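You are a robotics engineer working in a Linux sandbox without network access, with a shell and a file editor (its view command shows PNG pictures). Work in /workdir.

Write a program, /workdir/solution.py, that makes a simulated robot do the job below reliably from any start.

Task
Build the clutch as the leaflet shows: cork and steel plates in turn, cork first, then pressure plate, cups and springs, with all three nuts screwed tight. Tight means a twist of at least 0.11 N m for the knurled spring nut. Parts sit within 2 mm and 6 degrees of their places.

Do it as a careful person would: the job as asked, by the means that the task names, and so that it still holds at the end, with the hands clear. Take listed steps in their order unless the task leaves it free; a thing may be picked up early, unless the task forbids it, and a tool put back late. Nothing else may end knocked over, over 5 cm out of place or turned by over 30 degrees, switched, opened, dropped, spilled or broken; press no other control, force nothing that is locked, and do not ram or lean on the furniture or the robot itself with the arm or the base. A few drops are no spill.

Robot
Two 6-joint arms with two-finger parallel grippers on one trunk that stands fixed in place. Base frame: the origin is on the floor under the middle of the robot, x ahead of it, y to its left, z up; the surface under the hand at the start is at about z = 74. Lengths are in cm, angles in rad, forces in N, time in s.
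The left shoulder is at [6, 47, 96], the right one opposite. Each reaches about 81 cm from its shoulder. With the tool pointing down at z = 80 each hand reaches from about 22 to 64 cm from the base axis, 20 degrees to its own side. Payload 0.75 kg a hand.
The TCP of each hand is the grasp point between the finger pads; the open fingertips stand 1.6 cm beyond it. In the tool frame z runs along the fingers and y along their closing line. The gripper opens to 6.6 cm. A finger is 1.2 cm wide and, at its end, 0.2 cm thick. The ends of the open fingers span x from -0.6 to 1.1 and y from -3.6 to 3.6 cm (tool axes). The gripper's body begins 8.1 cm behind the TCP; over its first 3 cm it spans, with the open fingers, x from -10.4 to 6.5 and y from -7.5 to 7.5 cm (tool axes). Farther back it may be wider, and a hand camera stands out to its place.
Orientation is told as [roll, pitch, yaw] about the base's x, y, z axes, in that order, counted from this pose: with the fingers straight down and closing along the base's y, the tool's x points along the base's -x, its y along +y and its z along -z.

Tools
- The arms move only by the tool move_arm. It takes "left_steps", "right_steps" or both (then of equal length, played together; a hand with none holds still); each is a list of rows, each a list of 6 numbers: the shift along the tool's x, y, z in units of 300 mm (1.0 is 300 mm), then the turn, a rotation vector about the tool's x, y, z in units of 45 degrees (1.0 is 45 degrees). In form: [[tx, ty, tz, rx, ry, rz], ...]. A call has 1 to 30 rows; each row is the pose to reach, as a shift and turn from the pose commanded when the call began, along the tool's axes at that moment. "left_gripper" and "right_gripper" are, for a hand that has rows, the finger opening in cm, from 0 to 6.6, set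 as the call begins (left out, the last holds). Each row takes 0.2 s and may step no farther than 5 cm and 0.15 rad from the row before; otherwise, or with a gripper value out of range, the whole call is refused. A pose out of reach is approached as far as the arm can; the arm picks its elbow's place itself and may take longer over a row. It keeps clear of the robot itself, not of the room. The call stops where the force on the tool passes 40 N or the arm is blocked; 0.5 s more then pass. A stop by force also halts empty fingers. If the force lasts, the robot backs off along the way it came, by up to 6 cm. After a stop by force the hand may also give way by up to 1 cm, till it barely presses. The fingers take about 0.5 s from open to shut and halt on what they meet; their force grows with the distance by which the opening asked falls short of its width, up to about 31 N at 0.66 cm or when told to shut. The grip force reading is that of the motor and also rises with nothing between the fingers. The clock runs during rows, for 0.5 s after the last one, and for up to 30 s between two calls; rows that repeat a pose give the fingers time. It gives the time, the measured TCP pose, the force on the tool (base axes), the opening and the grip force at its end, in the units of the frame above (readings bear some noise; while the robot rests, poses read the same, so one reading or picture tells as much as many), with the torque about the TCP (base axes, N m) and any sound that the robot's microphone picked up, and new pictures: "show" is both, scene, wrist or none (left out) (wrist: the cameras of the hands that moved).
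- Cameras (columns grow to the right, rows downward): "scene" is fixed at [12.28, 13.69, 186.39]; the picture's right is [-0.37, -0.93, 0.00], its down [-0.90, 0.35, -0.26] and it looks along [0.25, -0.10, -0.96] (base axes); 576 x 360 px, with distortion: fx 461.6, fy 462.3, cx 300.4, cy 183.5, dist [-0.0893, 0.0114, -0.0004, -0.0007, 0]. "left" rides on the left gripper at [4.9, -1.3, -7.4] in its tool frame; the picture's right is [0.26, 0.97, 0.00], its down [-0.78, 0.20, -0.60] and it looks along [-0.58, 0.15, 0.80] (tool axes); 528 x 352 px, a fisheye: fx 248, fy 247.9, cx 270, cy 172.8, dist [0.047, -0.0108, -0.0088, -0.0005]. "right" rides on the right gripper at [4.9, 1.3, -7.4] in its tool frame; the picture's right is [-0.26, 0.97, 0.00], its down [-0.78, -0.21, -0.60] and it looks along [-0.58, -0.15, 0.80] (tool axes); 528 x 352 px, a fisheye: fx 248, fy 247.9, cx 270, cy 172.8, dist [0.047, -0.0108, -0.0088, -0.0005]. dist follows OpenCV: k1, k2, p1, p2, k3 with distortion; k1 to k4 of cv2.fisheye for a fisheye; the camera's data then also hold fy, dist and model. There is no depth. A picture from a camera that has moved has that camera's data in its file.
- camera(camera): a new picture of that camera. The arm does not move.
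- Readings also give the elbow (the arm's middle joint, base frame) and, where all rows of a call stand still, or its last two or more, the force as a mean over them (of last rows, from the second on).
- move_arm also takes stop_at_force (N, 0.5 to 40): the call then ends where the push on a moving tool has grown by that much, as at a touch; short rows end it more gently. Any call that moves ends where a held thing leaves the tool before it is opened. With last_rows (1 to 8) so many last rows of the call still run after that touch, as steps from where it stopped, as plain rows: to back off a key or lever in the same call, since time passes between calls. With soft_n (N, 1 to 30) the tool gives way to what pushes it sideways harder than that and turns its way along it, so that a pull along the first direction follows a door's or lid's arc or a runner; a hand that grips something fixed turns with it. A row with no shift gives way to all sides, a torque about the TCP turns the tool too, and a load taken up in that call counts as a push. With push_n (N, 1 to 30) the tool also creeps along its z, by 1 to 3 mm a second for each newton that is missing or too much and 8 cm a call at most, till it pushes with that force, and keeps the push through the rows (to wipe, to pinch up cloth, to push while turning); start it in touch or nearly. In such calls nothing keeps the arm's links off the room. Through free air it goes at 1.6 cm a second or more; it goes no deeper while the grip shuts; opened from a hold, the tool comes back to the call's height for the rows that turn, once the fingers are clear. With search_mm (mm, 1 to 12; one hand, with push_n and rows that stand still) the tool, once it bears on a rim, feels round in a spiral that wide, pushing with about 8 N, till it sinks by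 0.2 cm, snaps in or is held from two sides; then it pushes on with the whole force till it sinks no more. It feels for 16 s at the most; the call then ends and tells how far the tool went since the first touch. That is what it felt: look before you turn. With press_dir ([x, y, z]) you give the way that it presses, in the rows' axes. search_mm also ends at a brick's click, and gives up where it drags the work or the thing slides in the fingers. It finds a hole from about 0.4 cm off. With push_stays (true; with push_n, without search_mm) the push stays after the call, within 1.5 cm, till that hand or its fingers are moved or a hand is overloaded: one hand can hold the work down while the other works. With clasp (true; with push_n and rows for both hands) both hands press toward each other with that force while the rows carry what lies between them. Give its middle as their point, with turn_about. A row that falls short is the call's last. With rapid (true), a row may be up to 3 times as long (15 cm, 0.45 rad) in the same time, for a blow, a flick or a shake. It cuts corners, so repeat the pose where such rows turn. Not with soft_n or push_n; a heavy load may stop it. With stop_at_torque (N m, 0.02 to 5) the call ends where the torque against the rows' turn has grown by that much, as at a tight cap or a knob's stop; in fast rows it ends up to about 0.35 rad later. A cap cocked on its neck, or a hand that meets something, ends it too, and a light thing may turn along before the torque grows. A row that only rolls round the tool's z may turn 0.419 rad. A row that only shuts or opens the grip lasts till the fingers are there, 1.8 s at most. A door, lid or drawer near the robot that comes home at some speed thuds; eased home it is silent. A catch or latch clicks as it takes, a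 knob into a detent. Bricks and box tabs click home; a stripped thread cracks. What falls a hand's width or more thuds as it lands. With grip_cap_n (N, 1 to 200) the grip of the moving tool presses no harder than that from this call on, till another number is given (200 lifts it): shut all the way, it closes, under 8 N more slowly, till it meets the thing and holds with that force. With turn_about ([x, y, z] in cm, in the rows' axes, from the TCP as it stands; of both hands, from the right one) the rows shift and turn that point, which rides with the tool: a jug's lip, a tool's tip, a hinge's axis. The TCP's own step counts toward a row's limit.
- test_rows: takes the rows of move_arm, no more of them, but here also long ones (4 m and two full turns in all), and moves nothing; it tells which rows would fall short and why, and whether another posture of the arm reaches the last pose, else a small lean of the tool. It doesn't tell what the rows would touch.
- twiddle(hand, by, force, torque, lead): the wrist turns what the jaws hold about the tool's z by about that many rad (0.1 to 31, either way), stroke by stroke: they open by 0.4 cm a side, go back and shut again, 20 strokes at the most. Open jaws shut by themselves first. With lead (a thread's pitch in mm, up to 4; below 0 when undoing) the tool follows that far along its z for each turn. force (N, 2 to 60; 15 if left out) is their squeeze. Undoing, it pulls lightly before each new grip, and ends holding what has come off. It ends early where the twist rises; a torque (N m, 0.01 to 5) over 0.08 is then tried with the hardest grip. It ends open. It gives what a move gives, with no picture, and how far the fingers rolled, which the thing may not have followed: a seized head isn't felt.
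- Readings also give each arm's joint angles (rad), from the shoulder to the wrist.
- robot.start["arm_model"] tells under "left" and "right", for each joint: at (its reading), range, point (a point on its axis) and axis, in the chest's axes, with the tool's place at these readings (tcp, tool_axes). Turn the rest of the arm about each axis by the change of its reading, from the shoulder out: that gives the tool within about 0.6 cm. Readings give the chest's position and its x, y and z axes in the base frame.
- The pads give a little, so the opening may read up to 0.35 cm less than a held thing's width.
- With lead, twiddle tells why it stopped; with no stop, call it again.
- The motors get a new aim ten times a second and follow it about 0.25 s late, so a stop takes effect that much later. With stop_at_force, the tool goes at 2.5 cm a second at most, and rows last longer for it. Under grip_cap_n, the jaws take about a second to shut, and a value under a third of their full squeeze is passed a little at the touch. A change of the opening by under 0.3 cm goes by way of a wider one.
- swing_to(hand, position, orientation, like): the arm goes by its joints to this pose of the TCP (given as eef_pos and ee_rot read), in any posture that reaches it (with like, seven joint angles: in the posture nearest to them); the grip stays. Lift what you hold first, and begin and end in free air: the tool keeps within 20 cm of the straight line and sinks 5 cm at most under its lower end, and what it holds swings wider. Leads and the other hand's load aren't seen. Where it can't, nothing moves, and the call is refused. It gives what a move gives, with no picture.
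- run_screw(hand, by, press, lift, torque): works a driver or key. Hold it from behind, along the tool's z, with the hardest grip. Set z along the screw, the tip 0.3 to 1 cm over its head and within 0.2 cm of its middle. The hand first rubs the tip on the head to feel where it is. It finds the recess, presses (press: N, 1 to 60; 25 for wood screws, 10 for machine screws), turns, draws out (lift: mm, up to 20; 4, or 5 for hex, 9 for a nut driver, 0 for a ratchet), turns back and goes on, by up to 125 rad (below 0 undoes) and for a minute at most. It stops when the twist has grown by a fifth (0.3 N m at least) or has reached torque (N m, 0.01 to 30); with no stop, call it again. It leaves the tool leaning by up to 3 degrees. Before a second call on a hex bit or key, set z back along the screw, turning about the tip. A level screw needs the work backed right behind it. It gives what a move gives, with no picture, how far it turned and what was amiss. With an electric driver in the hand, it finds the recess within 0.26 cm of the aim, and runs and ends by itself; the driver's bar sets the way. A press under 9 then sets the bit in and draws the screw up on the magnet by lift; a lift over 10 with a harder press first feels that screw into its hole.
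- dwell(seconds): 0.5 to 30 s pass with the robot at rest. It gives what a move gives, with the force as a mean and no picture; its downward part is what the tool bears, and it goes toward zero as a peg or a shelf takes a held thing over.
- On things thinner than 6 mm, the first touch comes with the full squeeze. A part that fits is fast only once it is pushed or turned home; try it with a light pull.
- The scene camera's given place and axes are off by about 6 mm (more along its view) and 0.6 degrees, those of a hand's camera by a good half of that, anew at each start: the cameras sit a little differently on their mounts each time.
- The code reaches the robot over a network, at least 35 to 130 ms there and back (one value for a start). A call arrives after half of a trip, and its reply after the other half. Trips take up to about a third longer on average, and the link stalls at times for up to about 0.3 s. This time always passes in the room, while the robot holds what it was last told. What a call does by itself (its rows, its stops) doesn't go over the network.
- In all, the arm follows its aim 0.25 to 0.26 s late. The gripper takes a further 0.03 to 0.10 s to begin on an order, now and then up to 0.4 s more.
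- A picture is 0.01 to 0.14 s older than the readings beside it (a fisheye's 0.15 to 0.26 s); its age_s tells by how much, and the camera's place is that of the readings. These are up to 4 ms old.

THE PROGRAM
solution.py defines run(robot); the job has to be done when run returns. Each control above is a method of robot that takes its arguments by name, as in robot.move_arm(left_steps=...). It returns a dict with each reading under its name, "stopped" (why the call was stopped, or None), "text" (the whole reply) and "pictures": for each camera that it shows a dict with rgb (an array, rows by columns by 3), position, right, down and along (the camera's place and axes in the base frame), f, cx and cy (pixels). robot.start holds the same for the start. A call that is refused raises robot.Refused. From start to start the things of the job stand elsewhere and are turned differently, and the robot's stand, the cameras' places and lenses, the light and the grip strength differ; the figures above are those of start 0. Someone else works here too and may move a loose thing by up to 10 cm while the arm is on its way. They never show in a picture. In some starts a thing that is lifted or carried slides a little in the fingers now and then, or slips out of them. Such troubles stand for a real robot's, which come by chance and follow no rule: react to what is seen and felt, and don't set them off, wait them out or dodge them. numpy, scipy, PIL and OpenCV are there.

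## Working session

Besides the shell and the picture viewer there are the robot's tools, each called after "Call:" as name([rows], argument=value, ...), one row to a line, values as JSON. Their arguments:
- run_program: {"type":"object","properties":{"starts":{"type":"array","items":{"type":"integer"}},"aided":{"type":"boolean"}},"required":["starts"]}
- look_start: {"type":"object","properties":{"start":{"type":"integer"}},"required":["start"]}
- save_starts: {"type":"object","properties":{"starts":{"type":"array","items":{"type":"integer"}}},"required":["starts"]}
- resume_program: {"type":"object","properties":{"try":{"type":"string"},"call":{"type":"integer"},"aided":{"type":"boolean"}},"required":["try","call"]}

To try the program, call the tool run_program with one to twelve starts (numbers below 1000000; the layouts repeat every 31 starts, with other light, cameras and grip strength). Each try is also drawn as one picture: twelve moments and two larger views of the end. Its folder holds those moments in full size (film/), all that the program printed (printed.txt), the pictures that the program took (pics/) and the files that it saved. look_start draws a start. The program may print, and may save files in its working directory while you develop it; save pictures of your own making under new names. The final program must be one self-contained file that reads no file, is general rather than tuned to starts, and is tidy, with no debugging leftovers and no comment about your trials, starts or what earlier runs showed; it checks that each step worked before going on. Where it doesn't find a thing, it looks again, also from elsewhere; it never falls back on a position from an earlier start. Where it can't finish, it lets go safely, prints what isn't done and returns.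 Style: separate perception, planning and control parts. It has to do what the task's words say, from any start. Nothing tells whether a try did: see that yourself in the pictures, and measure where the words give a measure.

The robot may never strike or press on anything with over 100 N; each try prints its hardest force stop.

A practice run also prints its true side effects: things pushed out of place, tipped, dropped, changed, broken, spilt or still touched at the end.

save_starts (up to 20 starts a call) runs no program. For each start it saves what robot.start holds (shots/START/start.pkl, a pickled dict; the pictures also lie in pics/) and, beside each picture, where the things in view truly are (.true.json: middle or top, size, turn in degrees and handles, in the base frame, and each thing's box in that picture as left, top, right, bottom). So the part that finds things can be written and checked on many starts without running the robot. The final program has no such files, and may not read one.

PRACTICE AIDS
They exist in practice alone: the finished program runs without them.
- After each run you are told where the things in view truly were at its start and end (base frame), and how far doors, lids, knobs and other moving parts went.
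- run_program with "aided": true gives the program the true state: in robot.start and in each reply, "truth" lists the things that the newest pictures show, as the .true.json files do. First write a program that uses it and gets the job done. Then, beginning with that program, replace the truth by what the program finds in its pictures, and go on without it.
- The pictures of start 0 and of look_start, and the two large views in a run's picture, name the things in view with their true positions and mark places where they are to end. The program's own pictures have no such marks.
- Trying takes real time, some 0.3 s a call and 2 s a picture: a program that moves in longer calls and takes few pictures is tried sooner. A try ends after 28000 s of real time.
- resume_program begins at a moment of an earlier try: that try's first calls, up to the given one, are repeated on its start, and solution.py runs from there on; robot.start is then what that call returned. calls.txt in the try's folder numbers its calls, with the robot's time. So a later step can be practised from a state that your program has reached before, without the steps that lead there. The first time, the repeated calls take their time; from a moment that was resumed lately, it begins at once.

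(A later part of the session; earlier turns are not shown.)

Call:
run_program(starts=[11,24,10,9,0,7,5,17,4,30,21], aided=true)

```text
start 11: the program ran to its end; ended at 692 s after 264 calls; force stops 0; side effects: none; picture: runs/023_start11/film.png
truly, at the start (base frame, cm): clutch basket middle [46.8, 19.3, 78.3], turned -89.0 degrees; cork plate middle [38.1, 42.2, 76.5], turned -83.0 degrees; steel plate middle [36.5, -7.6, 76.4], turned -99.0 degrees; cork plate middle [51.7, 41.8, 76.5], turned -71.0 degrees; steel plate middle [37.6, -21.4, 76.4], turned -81.0 degrees; cork plate middle [38.5, 56.0, 76.5], turned -98.0 degrees; steel plate middle [51.2, -20.3, 76.4], turned -105.0 degrees; cork plate middle [52.1, 55.6, 76.5], turned -77.0 degrees; pressure plate middle [36.1, -8.2, 77.3], turned -129.0 degrees; spring cup middle [57.9, 31.2, 76.4], turned -151.0 degrees; clutch spring middle [28.6, 31.2, 75.5], turned -101.0 degrees; spring cup middle [35.0, 12.4, 75.0], turned 104.0 degrees; clutch spring middle [58.5, 16.6, 75.5], turned -128.0 degrees; spring cup middle [62.1, 43.9, 75.0], turned 12.0 degrees; clutch spring middle [31.5, 17.5, 75.5], turned -71.0 degrees; knurled spring nut middle [29.2, 24.5, 74.8], turned 99.0 degrees
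truly, at the end (base frame, cm): clutch basket middle [46.8, 19.3, 78.3], turned -89.0 degrees; cork plate middle [38.1, 42.2, 76.5], turned -83.0 degrees; steel plate middle [36.7, -7.5, 76.4], turned -100.0 degrees; cork plate middle [46.7, 19.3, 78.8], turned 151.0 degrees; steel plate middle [47.0, 19.1, 80.0], turned 144.0 degrees; cork plate middle [52.1, 55.6, 76.5], turned -77.0 degrees; pressure plate middle [36.3, -8.0, 77.3], turned -129.0 degrees; spring cup middle [57.9, 31.2, 76.4], turned -151.0 degrees; clutch spring middle [28.6, 31.2, 75.5], turned -101.0 degrees; spring cup middle [35.0, 12.4, 75.0], turned 104.0 degrees; clutch spring middle [58.5, 16.6, 75.5], turned -128.0 degrees; spring cup middle [62.1, 43.9, 75.0], turned 12.0 degrees; clutch spring middle [31.5, 17.5, 75.5], turned -71.0 degrees; knurled spring nut middle [29.2, 24.5, 74.8], turned 99.0 degrees; knurled spring nut middle [35.8, 25.5, 74.8], turned 48.0 degrees; knurled spring nut middle [49.0, 0.1, 76.2], turned -68.0 degrees
Setback: the steel plate slipped out
Setback: a part slipped out of the fingers
Setback: a part slipped out of the fingers
Setback: the fingers missed the steel plate
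Cannot go on: the steel plate does not sit in its place
Not put in: steel plate, cork plate, steel plate, cork plate, pressure plate

start 24: the program ran to its end; ended at 638 s after 255 calls; force stops 0; side effects: none; picture: runs/023_start24/film.png
truly, at the start (base frame, cm): clutch basket middle [50.7, 17.8, 78.3], turned -89.0 degrees; cork plate middle [34.8, 45.4, 76.5], turned -88.0 degrees; steel plate middle [36.7, -4.7, 76.4], turned -104.0 degrees; cork plate middle [48.3, 43.8, 76.5], turned -76.0 degrees; steel plate middle [36.7, -18.5, 76.4], turned -85.0 degrees; cork plate middle [36.5, 59.1, 76.5], turned -103.0 degrees; steel plate middle [50.3, -18.5, 76.4], turned -110.0 degrees; cork plate middle [50.0, 57.5, 76.5], turned -82.0 degrees; pressure plate middle [35.0, -13.3, 77.3], turned -177.0 degrees; spring cup middle [61.4, 45.9, 75.0], turned 43.0 degrees; clutch spring middle [36.6, 15.9, 75.5], turned 135.0 degrees; spring cup middle [43.2, 32.7, 76.4], turned -123.0 degrees; clutch spring middle [38.6, 34.3, 76.9], turned 152.0 degrees; spring cup middle [28.4, 19.0, 75.0], turned 3.0 degrees; clutch spring middle [59.4, -4.5, 75.5], turned -122.0 degrees; knurled spring nut middle [61.4, -8.2, 74.8], turned -27.0 degrees
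truly, at the end (base frame, cm): clutch basket middle [50.7, 17.9, 78.3], turned -90.0 degrees; cork plate middle [48.3, 43.8, 76.5], turned -76.0 degrees; steel plate middle [50.4, 17.8, 80.4], turned -59.0 degrees; cork plate middle [50.6, 17.9, 78.8], turned -150.0 degrees; steel plate middle [50.6, 17.9, 79.0], turned -90.0 degrees; cork plate middle [50.6, 17.9, 79.3], turned -150.0 degrees; pressure plate middle [34.0, 9.9, 75.8], turned 128.0 degrees; spring cup middle [61.4, 45.9, 75.0], turned 43.0 degrees; clutch spring middle [36.6, 15.9, 75.5], turned 135.0 degrees; spring cup middle [43.2, 32.7, 76.4], turned -123.0 degrees; clutch spring middle [38.6, 34.3, 76.9], turned 152.0 degrees; spring cup middle [28.4, 19.0, 75.0], turned 3.0 degrees; clutch spring middle [59.4, -4.5, 75.5], turned -122.0 degrees; knurled spring nut middle [61.4, -8.2, 74.8], turned -27.0 degrees; knurled spring nut middle [46.8, -27.6, 74.8], turned -88.0 degrees; knurled spring nut middle [40.0, 9.9, 74.7], turned 1.0 degrees
Setback: the steel plate is not where it was
Setback: the steel plate is not where it was
Setback: the steel plate is not where it was
Setback: the fingers missed the steel plate
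Cannot go on: the steel plate does not sit in its place
Not put in: steel plate, cork plate, pressure plate

start 10: the program ran to its end; ended at 632 s after 261 calls; force stops 0; side effects: none; picture: runs/023_start10/film.png
truly, at the start (base frame, cm): clutch basket middle [47.6, -10.2, 78.3], turned -91.0 degrees; cork plate middle [36.9, 17.9, 76.5], turned -82.0 degrees; steel plate middle [36.7, -34.7, 76.4], turned -104.0 degrees; cork plate middle [50.5, 17.6, 76.5], turned -70.0 degrees; steel plate middle [36.7, -48.5, 76.4], turned -87.0 degrees; cork plate middle [37.2, 31.7, 76.5], turned -97.0 degrees; steel plate middle [50.3, -48.5, 76.4], turned -110.0 degrees; cork plate middle [50.8, 31.4, 76.5], turned -76.0 degrees; pressure plate middle [50.8, -38.1, 77.0], turned 33.0 degrees; spring cup middle [29.5, -3.7, 75.0], turned 155.0 degrees; clutch spring middle [28.2, -15.3, 75.5], turned 45.0 degrees; spring cup middle [25.8, 0.4, 75.0], turned -157.0 degrees; clutch spring middle [60.7, 17.5, 75.5], turned 87.0 degrees; spring cup middle [33.3, -2.7, 75.0], turned 98.0 degrees; clutch spring middle [39.0, -20.8, 75.5], turned 81.0 degrees; knurled spring nut middle [32.0, -17.5, 74.8], turned -25.0 degrees
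truly, at the end (base frame, cm): clutch basket middle [47.5, -10.2, 78.3], turned -90.0 degrees; cork plate middle [47.4, -10.3, 78.3], turned 90.0 degrees; steel plate middle [47.5, -10.3, 79.5], turned -30.0 degrees; cork plate middle [47.5, -10.3, 79.3], turned -150.0 degrees; cork plate middle [47.4, -10.3, 78.8], turned 90.0 degrees; cork plate middle [47.5, -10.3, 79.8], turned 90.0 degrees; pressure plate middle [47.5, -10.3, 80.8], turned 150.0 degrees; spring cup middle [29.5, -3.7, 75.0], turned 155.0 degrees; clutch spring middle [28.2, -15.3, 75.5], turned 45.0 degrees; spring cup middle [25.8, 0.4, 75.0], turned -157.0 degrees; clutch spring middle [60.7, 17.5, 75.5], turned 87.0 degrees; spring cup middle [33.3, -2.7, 75.0], turned 98.0 degrees; clutch spring middle [39.0, -20.8, 75.5], turned 81.0 degrees; knurled spring nut middle [32.0, -17.5, 74.8], turned -25.0 degrees; knurled spring nut middle [58.6, -20.1, 74.8], turned -110.0 degrees; knurled spring nut middle [39.1, -57.2, 74.8], turned 158.0 degrees
The clutch is built, and all three nuts are tight.

start 9: the program ran to its end; ended at 563 s after 258 calls; force stops 0; side effects: none; picture: runs/023_start9/film.png
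truly, at the start (base frame, cm): clutch basket middle [51.2, 24.5, 78.3], turned -91.0 degrees; cork plate middle [43.7, 49.2, 76.5], turned -79.0 degrees; steel plate middle [39.0, -1.1, 76.4], turned -101.0 degrees; cork plate middle [57.3, 49.6, 76.5], turned -67.0 degrees; steel plate middle [39.8, -14.8, 76.4], turned -82.0 degrees; cork plate middle [43.3, 63.0, 76.5], turned -94.0 degrees; steel plate middle [53.4, -14.1, 76.4], turned -107.0 degrees; cork plate middle [56.9, 63.4, 76.5], turned -73.0 degrees; pressure plate middle [44.4, -6.8, 77.2], turned 169.0 degrees; spring cup middle [38.9, 32.4, 75.0], turned 25.0 degrees; clutch spring middle [31.2, 53.2, 75.5], turned 113.0 degrees; spring cup middle [31.9, 57.0, 75.0], turned 77.0 degrees; clutch spring middle [61.0, 16.9, 75.5], turned 21.0 degrees; spring cup middle [31.3, 31.4, 75.0], turned 114.0 degrees; clutch spring middle [43.4, 13.7, 74.6], turned -177.0 degrees; knurled spring nut middle [39.3, 8.1, 76.2], turned 175.0 degrees
truly, at the end (base frame, cm): clutch basket middle [51.2, 24.5, 78.3], turned -91.0 degrees; cork plate middle [51.2, 24.5, 79.3], turned -31.0 degrees; cork plate middle [51.2, 24.5, 79.8], turned -151.0 degrees; pressure plate middle [51.2, 24.6, 80.8], turned -91.0 degrees; spring cup middle [38.9, 32.4, 75.0], turned 25.0 degrees; clutch spring middle [31.2, 53.2, 75.5], turned 113.0 degrees; spring cup middle [31.9, 57.0, 75.0], turned 77.0 degrees; clutch spring middle [61.0, 16.9, 75.5], turned 21.0 degrees; spring cup middle [31.3, 31.4, 75.0], turned 114.0 degrees; clutch spring middle [43.4, 13.7, 74.6], turned -177.0 degrees; knurled spring nut middle [39.3, 8.1, 76.2], turned 175.0 degrees; knurled spring nut middle [38.1, 12.6, 74.8], turned 89.0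 degrees; knurled spring nut middle [48.5, 14.4, 74.8], turned -177.0 degrees; folded blue t-shirt middle [50.9, -53.4, 76.9], turned -89.0 degrees; clutch parts board middle [50.4, 53.2, 75.1], turned -88.0 degrees; folded blue t-shirt middle [52.6, -52.9, 74.9], turned -91.0 degrees
Setback: the fingers missed the cork plate
Setback: a part slipped out of the fingers
The clutch is built, and all three nuts are tight.

start 0: the program ran to its end; ended at 656 s after 268 calls; force stops 0; side effects: none; picture: runs/023_start0/film.png
truly, at the start (base frame, cm): clutch basket middle [50.5, 8.6, 78.3], turned -88.0 degrees; cork plate middle [37.5, 33.9, 76.5], turned -83.0 degrees; steel plate middle [36.6, -14.3, 76.4], turned -108.0 degrees; cork plate middle [51.1, 33.4, 76.5], turned -71.0 degrees; steel plate middle [35.7, -28.1, 76.4], turned -91.0 degrees; cork plate middle [38.1, 47.7, 76.5], turned -98.0 degrees; steel plate middle [49.3, -29.0, 76.4], turned -114.0 degrees; cork plate middle [51.6, 47.2, 76.5], turned -77.0 degrees; pressure plate middle [46.4, -23.3, 77.0], turned 92.0 degrees; spring cup middle [27.1, 26.3, 75.0], turned 178.0 degrees; clutch spring middle [32.2, 20.6, 75.5], turned 82.0 degrees; spring cup middle [32.1, 2.7, 75.0], turned 176.0 degrees; clutch spring middle [57.9, 20.2, 75.5], turned 98.0 degrees; spring cup middle [29.3, 14.8, 75.0], turned -107.0 degrees; clutch spring middle [34.7, 6.2, 75.5], turned -152.0 degrees; knurled spring nut middle [58.6, -6.8, 74.7], turned -94.0 degrees
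truly, at the end (base frame, cm): clutch basket middle [50.5, 8.6, 78.3], turned -88.0 degrees; cork plate middle [50.5, 8.7, 78.8], turned 151.0 degrees; cork plate middle [50.4, 8.6, 78.3], turned 152.0 degrees; steel plate middle [50.5, 8.7, 79.5], turned -28.0 degrees; cork plate middle [50.4, 8.6, 79.8], turned 152.0 degrees; pressure plate middle [38.7, -13.8, 76.2], turned -15.0 degrees; spring cup middle [27.1, 26.3, 75.0], turned 178.0 degrees; clutch spring middle [32.2, 20.6, 75.5], turned 82.0 degrees; spring cup middle [32.1, 2.7, 75.0], turned 176.0 degrees; clutch spring middle [57.9, 20.2, 75.5], turned 98.0 degrees; spring cup middle [29.3, 14.8, 75.0], turned -107.0 degrees; clutch spring middle [34.7, 6.2, 75.5], turned -152.0 degrees; knurled spring nut middle [45.9, -0.8, 74.7], turned 176.0 degrees; knurled spring nut middle [58.6, -6.8, 74.7], turned -94.0 degrees; knurled spring nut middle [36.4, 9.9, 74.8], turned 13.0 degrees; clutch parts board middle [44.4, 37.5, 75.1], turned -92.0 degrees
Setback: the pressure plate is not where it was
Setback: the fingers missed the pressure plate
Setback: the fingers missed the pressure plate
Setback: the fingers missed the pressure plate
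Setback: the fingers missed the pressure plate
Setback: the fingers missed the pressure plate
Setback: the fingers missed the pressure plate
Cannot go on: the fingers missed the pressure plate
Not put in: pressure plate

start 7: the program ran to its end; ended at 819 s after 281 calls; force stops 0; side effects: none; picture: runs/023_start7/film.png
truly, at the start (base frame, cm): clutch basket middle [52.8, 13.7, 78.3], turned 27.0 degrees; cork plate middle [51.7, 37.7, 76.5], turned -81.0 degrees; steel plate middle [51.7, -9.7, 76.4], turned -104.0 degrees; cork plate middle [65.3, 37.7, 76.5], turned -69.0 degrees; steel plate middle [51.7, -23.5, 76.4], turned -87.0 degrees; cork plate middle [51.7, 51.5, 76.5], turned -96.0 degrees; steel plate middle [65.3, -23.5, 76.4], turned -110.0 degrees; cork plate middle [65.3, 51.5, 76.5], turned -75.0 degrees; pressure plate middle [59.4, -14.1, 77.0], turned 107.0 degrees; spring cup middle [42.6, 40.9, 75.0], turned 68.0 degrees; clutch spring middle [70.7, 23.6, 75.5], turned -68.0 degrees; spring cup middle [66.0, 9.4, 75.0], turned 15.0 degrees; clutch spring middle [58.5, 25.9, 76.9], turned 177.0 degrees; spring cup middle [67.3, 23.8, 75.0], turned -161.0 degrees; clutch spring middle [69.2, -8.7, 76.9], turned -91.0 degrees; knurled spring nut middle [43.4, -1.1, 74.7], turned 92.0 degrees
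truly, at the end (base frame, cm): clutch basket middle [46.2, 15.5, 78.3], turned 35.0 degrees; cork plate middle [51.6, 38.1, 76.5], turned -82.0 degrees; steel plate middle [50.6, -10.7, 76.4], turned -108.0 degrees; cork plate middle [65.2, 37.9, 76.5], turned -70.0 degrees; steel plate middle [51.7, -23.5, 76.4], turned -87.0 degrees; cork plate middle [51.7, 51.9, 76.5], turned -97.0 degrees; steel plate middle [65.3, -23.5, 76.4], turned -110.0 degrees; cork plate middle [65.3, 51.7, 76.5], turned -76.0 degrees; pressure plate middle [46.1, 15.5, 80.8], turned 156.0 degrees; spring cup middle [44.9, 17.2, 79.6], turned 55.0 degrees; clutch spring middle [70.7, 23.6, 75.5], turned -68.0 degrees; spring cup middle [74.9, 10.9, 75.0], turned 10.0 degrees; clutch spring middle [58.3, 26.2, 76.9], turned 176.0 degrees; spring cup middle [45.3, 13.6, 79.6], turned -125.0 degrees; clutch spring middle [69.2, -8.7, 76.9], turned -91.0 degrees; knurled spring nut middle [43.4, -1.1, 74.7], turned 92.0 degrees
Setback: a part slipped out of the fingers
Setback: the basket is not where it was
Setback: stopped in row 4 (left hand): the arm was blocked; the commanded pose is now the measured one
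Setback: the spring cup is not where it was
Cannot go on: no spring cup was found
Not put in: spring cup, spring, spring, spring, nut, nut, nut

start 5: the program ran to its end; ended at 886 s after 471 calls; force stops 0; side effects: none; picture: runs/023_start5/film.png
truly, at the start (base frame, cm): clutch basket middle [44.9, 9.3, 78.3], turned -172.0 degrees; cork plate middle [38.4, 32.7, 76.5], turned -81.0 degrees; steel plate middle [36.7, -14.7, 76.4], turned -104.0 degrees; cork plate middle [52.0, 32.7, 76.5], turned -69.0 degrees; steel plate middle [36.7, -28.5, 76.4], turned -87.0 degrees; cork plate middle [38.5, 46.5, 76.5], turned -96.0 degrees; steel plate middle [50.3, -28.5, 76.4], turned -110.0 degrees; cork plate middle [52.1, 46.5, 76.5], turned -75.0 degrees; pressure plate middle [47.7, -11.0, 76.9], turned -6.0 degrees; spring cup middle [47.0, 17.8, 74.9], turned 5.0 degrees; clutch spring middle [25.8, 37.4, 75.5], turned -37.0 degrees; spring cup middle [43.0, 56.4, 75.0], turned 10.0 degrees; clutch spring middle [28.1, 12.7, 75.5], turned -65.0 degrees; spring cup middle [27.5, 2.5, 75.0], turned -52.0 degrees; clutch spring middle [60.6, -16.5, 75.5], turned -146.0 degrees; knurled spring nut middle [57.1, 10.0, 74.8], turned 148.0 degrees
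truly, at the end (base frame, cm): clutch basket middle [43.7, 10.4, 78.3], turned -174.0 degrees; cork plate middle [38.4, 32.7, 76.5], turned -81.0 degrees; steel plate middle [36.7, -14.7, 76.4], turned -104.0 degrees; cork plate middle [52.0, 32.7, 76.5], turned -69.0 degrees; steel plate middle [36.7, -28.5, 76.4], turned -87.0 degrees; cork plate middle [38.5, 46.5, 76.5], turned -96.0 degrees; steel plate middle [50.3, -28.5, 76.4], turned -110.0 degrees; cork plate middle [52.1, 46.5, 76.5], turned -75.0 degrees; pressure plate middle [43.7, 10.4, 80.8], turned -54.0 degrees; spring cup middle [41.7, 11.3, 79.6], turned 139.0 degrees; clutch spring middle [45.3, 11.6, 80.2], turned -49.0 degrees; spring cup middle [43.9, 8.3, 79.6], turned -43.0 degrees; clutch spring middle [43.8, 8.3, 80.2], turned -46.0 degrees; spring cup middle [45.3, 11.7, 79.6], turned 14.0 degrees; clutch spring middle [41.7, 11.2, 80.2], turned -119.0 degrees; knurled spring nut middle [41.7, 11.3, 82.5], turned 151.0 degrees
The clutch is built, and all three nuts are tight.

start 17: the program ran to its end; ended at 316 s after 128 calls; force stops 0; side effects: none; picture: runs/023_start17/film.png
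truly, at the start (base frame, cm): clutch basket middle [55.4, -0.5, 78.3], turned -93.0 degrees; cork plate middle [46.7, 22.7, 76.5], turned -81.0 degrees; steel plate middle [47.3, -26.3, 76.4], turned -102.0 degrees; cork plate middle [60.3, 22.7, 76.5], turned -69.0 degrees; steel plate middle [47.7, -40.1, 76.4], turned -83.0 degrees; cork plate middle [46.7, 36.5, 76.5], turned -96.0 degrees; steel plate middle [61.3, -39.6, 76.4], turned -108.0 degrees; cork plate middle [60.3, 36.5, 76.5], turned -75.0 degrees; pressure plate middle [60.8, -40.7, 77.3], turned -72.0 degrees; spring cup middle [43.1, 7.4, 74.9], turned -174.0 degrees; clutch spring middle [41.4, -4.6, 75.5], turned 7.0 degrees; spring cup middle [66.6, 8.6, 75.0], turned 34.0 degrees; clutch spring middle [69.1, 35.6, 75.5], turned 174.0 degrees; spring cup middle [36.0, 23.9, 75.0], turned -142.0 degrees; clutch spring middle [42.1, -0.4, 75.5], turned -147.0 degrees; knurled spring nut middle [38.0, -28.3, 74.8], turned 102.0 degrees
truly, at the end (base frame, cm): clutch basket middle [48.0, -3.4, 78.3], turned -101.0 degrees; cork plate middle [46.7, 22.7, 76.5], turned -81.0 degrees; steel plate middle [47.3, -26.3, 76.4], turned -102.0 degrees; cork plate middle [60.3, 22.7, 76.5], turned -69.0 degrees; steel plate middle [47.7, -40.1, 76.4], turned -83.0 degrees; cork plate middle [46.7, 36.5, 76.5], turned -96.0 degrees; steel plate middle [61.3, -39.6, 76.4], turned -108.0 degrees; cork plate middle [60.3, 36.5, 76.5], turned -75.0 degrees; pressure plate middle [60.8, -40.7, 77.3], turned -72.0 degrees; spring cup middle [43.1, 7.4, 74.9], turned -174.0 degrees; clutch spring middle [40.2, -4.4, 75.5], turned 2.0 degrees; spring cup middle [66.6, 8.6, 75.0], turned 34.0 degrees;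 clutch spring middle [69.1, 35.6, 75.5], turned 174.0 degrees; spring cup middle [36.0, 23.9, 75.0], turned -142.0 degrees; clutch spring middle [41.0, -0.2, 75.5], turned -148.0 degrees; knurled spring nut middle [38.0, -28.3, 74.8], turned 102.0 degrees
Setback: stopped in row 4 (right hand): the arm was blocked; the commanded pose is now the measured one
Setback: stopped in row 4 (right hand): the arm was blocked; the commanded pose is now the measured one
Setback: a part slipped out of the fingers
Setback: the basket is not where it was
Setback: stopped in row 5 (right hand): the arm was blocked; the commanded pose is now the measured one
Setback: stopped in row 6 (right hand): the arm was blocked; the commanded pose is now the measured one
Setback: a part slipped out of the fingers
Cannot go on: a part slipped out of the fingers
Not put in: cork plate, steel plate, cork plate, steel plate, cork plate, steel plate, cork plate, pressure plate, spring cup, spring cup, spring cup, spring, spring, spring, nut, nut, nut

start 4: the program ran to its end; ended at 853 s after 435 calls; force stops 0; side effects: none; picture: runs/023_start4/film.png
truly, at the start (base frame, cm): clutch basket middle [47.0, 24.1, 78.3], turned 108.0 degrees; cork plate middle [40.5, 51.0, 76.5], turned -74.0 degrees; steel plate middle [38.3, -2.6, 76.4], turned -103.0 degrees; cork plate middle [54.0, 52.7, 76.5], turned -62.0 degrees; steel plate middle [38.4, -16.4, 76.4], turned -86.0 degrees; cork plate middle [38.8, 64.7, 76.5], turned -89.0 degrees; steel plate middle [52.0, -16.2, 76.7], turned -109.0 degrees; cork plate middle [52.3, 66.4, 76.5], turned -68.0 degrees; pressure plate middle [49.7, -10.4, 76.8], turned 157.0 degrees; spring cup middle [31.6, 28.0, 75.0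], turned 72.0 degrees; clutch spring middle [49.6, 41.0, 76.9], turned 32.0 degrees; spring cup middle [61.7, 18.6, 75.0], turned 61.0 degrees; clutch spring middle [64.1, 29.0, 75.5], turned -151.0 degrees; spring cup middle [67.0, 53.0, 75.0], turned -99.0 degrees; clutch spring middle [58.0, 16.0, 75.5], turned -119.0 degrees; knurled spring nut middle [31.3, 22.8, 74.8], turned 160.0 degrees
truly, at the end (base frame, cm): clutch basket middle [46.8, 24.2, 78.3], turned 107.0 degrees; cork plate middle [40.5, 51.0, 76.5], turned -74.0 degrees; steel plate middle [38.3, -2.6, 76.4], turned -103.0 degrees; cork plate middle [54.0, 52.7, 76.5], turned -62.0 degrees; steel plate middle [38.4, -16.4, 76.4], turned -86.0 degrees; cork plate middle [38.8, 64.7, 76.5], turned -89.0 degrees; steel plate middle [52.0, -16.2, 76.4], turned -109.0 degrees; cork plate middle [52.3, 66.4, 76.5], turned -68.0 degrees; pressure plate middle [46.8, 24.2, 80.8], turned -133.0 degrees; spring cup middle [44.7, 23.6, 79.6], turned 85.0 degrees; clutch spring middle [44.8, 23.5, 80.2], turned 4.0 degrees; spring cup middle [47.2, 26.3, 79.6], turned 34.0 degrees; clutch spring middle [47.2, 26.3, 80.2], turned -166.0 degrees; spring cup middle [48.3, 22.8, 79.6], turned -127.0 degrees; clutch spring middle [48.3, 22.8, 80.2], turned -119.0 degrees; knurled spring nut middle [44.8, 23.6, 82.5], turned -178.0 degrees
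Setback: the basket is not where it was
The clutch is built, and all three nuts are tight.

start 30: the program ran to its end; ended at 158 s after 45 calls; force stops 0; side effects: cl press is still touched; picture: runs/023_start30/film.png
truly, at the start (base frame, cm): clutch basket middle [50.4, 13.2, 78.3], turned -88.0 degrees; cork plate middle [41.5, 42.3, 76.5], turned -88.0 degrees; steel plate middle [42.7, -13.0, 76.4], turned -106.0 degrees; cork plate middle [55.0, 40.6, 76.5], turned -76.0 degrees; steel plate middle [42.3, -26.8, 76.4], turned -89.0 degrees; cork plate middle [43.2, 56.0, 76.5], turned -103.0 degrees; steel plate middle [55.9, -27.2, 76.4], turned -112.0 degrees; cork plate middle [56.7, 54.3, 76.5], turned -82.0 degrees; pressure plate middle [58.2, -16.6, 77.0], turned 82.0 degrees; spring cup middle [39.3, 22.8, 75.0], turned -55.0 degrees; clutch spring middle [60.8, 16.2, 75.5], turned 102.0 degrees; spring cup middle [33.7, 22.9, 75.0], turned 28.0 degrees; clutch spring middle [61.7, 26.9, 74.6], turned 76.0 degrees; spring cup middle [31.1, 8.1, 75.0], turned 91.0 degrees; clutch spring middle [54.5, -2.6, 76.9], turned -139.0 degrees; knurled spring nut middle [31.9, -23.7, 74.8], turned -62.0 degrees
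truly, at the end (base frame, cm): clutch basket middle [50.4, 13.2, 78.3], turned -88.0 degrees; cork plate middle [41.5, 42.3, 76.5], turned -88.0 degrees; steel plate middle [42.7, -13.0, 76.4], turned -106.0 degrees; cork plate middle [55.0, 40.6, 76.5], turned -76.0 degrees; steel plate middle [42.3, -26.8, 76.4], turned -89.0 degrees; cork plate middle [43.2, 56.0, 76.5], turned -103.0 degrees; steel plate middle [55.9, -27.2, 76.4], turned -112.0 degrees; cork plate middle [56.7, 54.3, 76.5], turned -82.0 degrees; pressure plate middle [58.4, -16.3, 92.5], turned 83.0 degrees; spring cup middle [39.3, 22.8, 75.0], turned -55.0 degrees; clutch spring middle [60.8, 16.2, 75.5], turned 102.0 degrees; spring cup middle [33.7, 22.9, 75.0], turned 28.0 degrees; clutch spring middle [61.7, 26.9, 74.6], turned 76.0 degrees; spring cup middle [31.1, 8.1, 75.0], turned 91.0 degrees; clutch spring middle [54.5, -2.6, 76.9], turned -139.0 degrees; knurled spring nut middle [31.9, -23.7, 74.8], turned -62.0 degrees
Setback: the pressure plate does not fit in as it is held
Cannot go on: there is no place to set the pressure plate down
Setback: there is no place to set the pressure plate down
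Setback: there is no place to set the pressure plate down
Setback: there is no place to set the pressure plate down
Not put in: pressure plate, spring cup, spring cup, spring cup, spring, spring, spring, nut, nut, nut

start 21: the program ran to its end; ended at 694 s after 355 calls; force stops 0; side effects: none; picture: runs/023_start21/film.png
truly, at the start (base frame, cm): clutch basket middle [55.0, 28.9, 78.3], turned -98.0 degrees; cork plate middle [46.8, 54.9, 76.5], turned -78.0 degrees; steel plate middle [45.6, 2.7, 76.4], turned -99.0 degrees; cork plate middle [60.4, 55.6, 76.5], turned -66.0 degrees; steel plate middle [46.7, -11.0, 76.4], turned -80.0 degrees; cork plate middle [46.0, 68.6, 76.5], turned -93.0 degrees; steel plate middle [60.3, -9.9, 76.4], turned -105.0 degrees; cork plate middle [59.6, 69.4, 76.5], turned -72.0 degrees; pressure plate middle [45.6, -11.5, 77.3], turned -40.0 degrees; spring cup middle [37.1, 30.2, 75.0], turned -142.0 degrees; clutch spring middle [65.7, 26.5, 75.5], turned -9.0 degrees; spring cup middle [41.8, 42.8, 76.4], turned 110.0 degrees; clutch spring middle [41.1, 20.0, 75.5], turned -156.0 degrees; spring cup middle [35.6, 58.5, 75.0], turned -151.0 degrees; knurled spring nut middle [42.4, 31.2, 74.8], turned -174.0 degrees; knurled spring nut middle [67.2, 14.1, 74.7], turned 92.0 degrees
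truly, at the end (base frame, cm): clutch basket middle [54.5, 29.4, 78.3], turned -95.0 degrees; cork plate middle [46.8, 54.9, 76.5], turned -78.0 degrees; steel plate middle [45.6, 2.7, 76.4], turned -99.0 degrees; cork plate middle [60.4, 55.6, 76.5], turned -66.0 degrees; steel plate middle [46.7, -11.0, 76.4], turned -80.0 degrees; cork plate middle [46.0, 68.6, 76.5], turned -93.0 degrees; steel plate middle [60.3, -9.9, 76.4], turned -105.0 degrees; cork plate middle [59.6, 69.4, 76.5], turned -72.0 degrees; pressure plate middle [54.5, 29.4, 80.8], turned -95.0 degrees; spring cup middle [53.2, 27.7, 79.6], turned -84.0 degrees; clutch spring middle [53.2, 27.7, 80.2], turned 151.0 degrees; spring cup middle [53.6, 31.3, 79.6], turned 89.0 degrees; clutch spring middle [56.6, 29.2, 80.2], turned -134.0 degrees; spring cup middle [56.6, 29.2, 79.6], turned 171.0 degrees; clutch spring middle [53.6, 31.4, 80.2], turned -53.0 degrees; knurled spring nut middle [53.6, 31.3, 82.5], turned -166.0 degrees
Setback: the spring cup is not where it was
Cannot go on: the nut cannot be taken from where it lies
Not put in: nut
```

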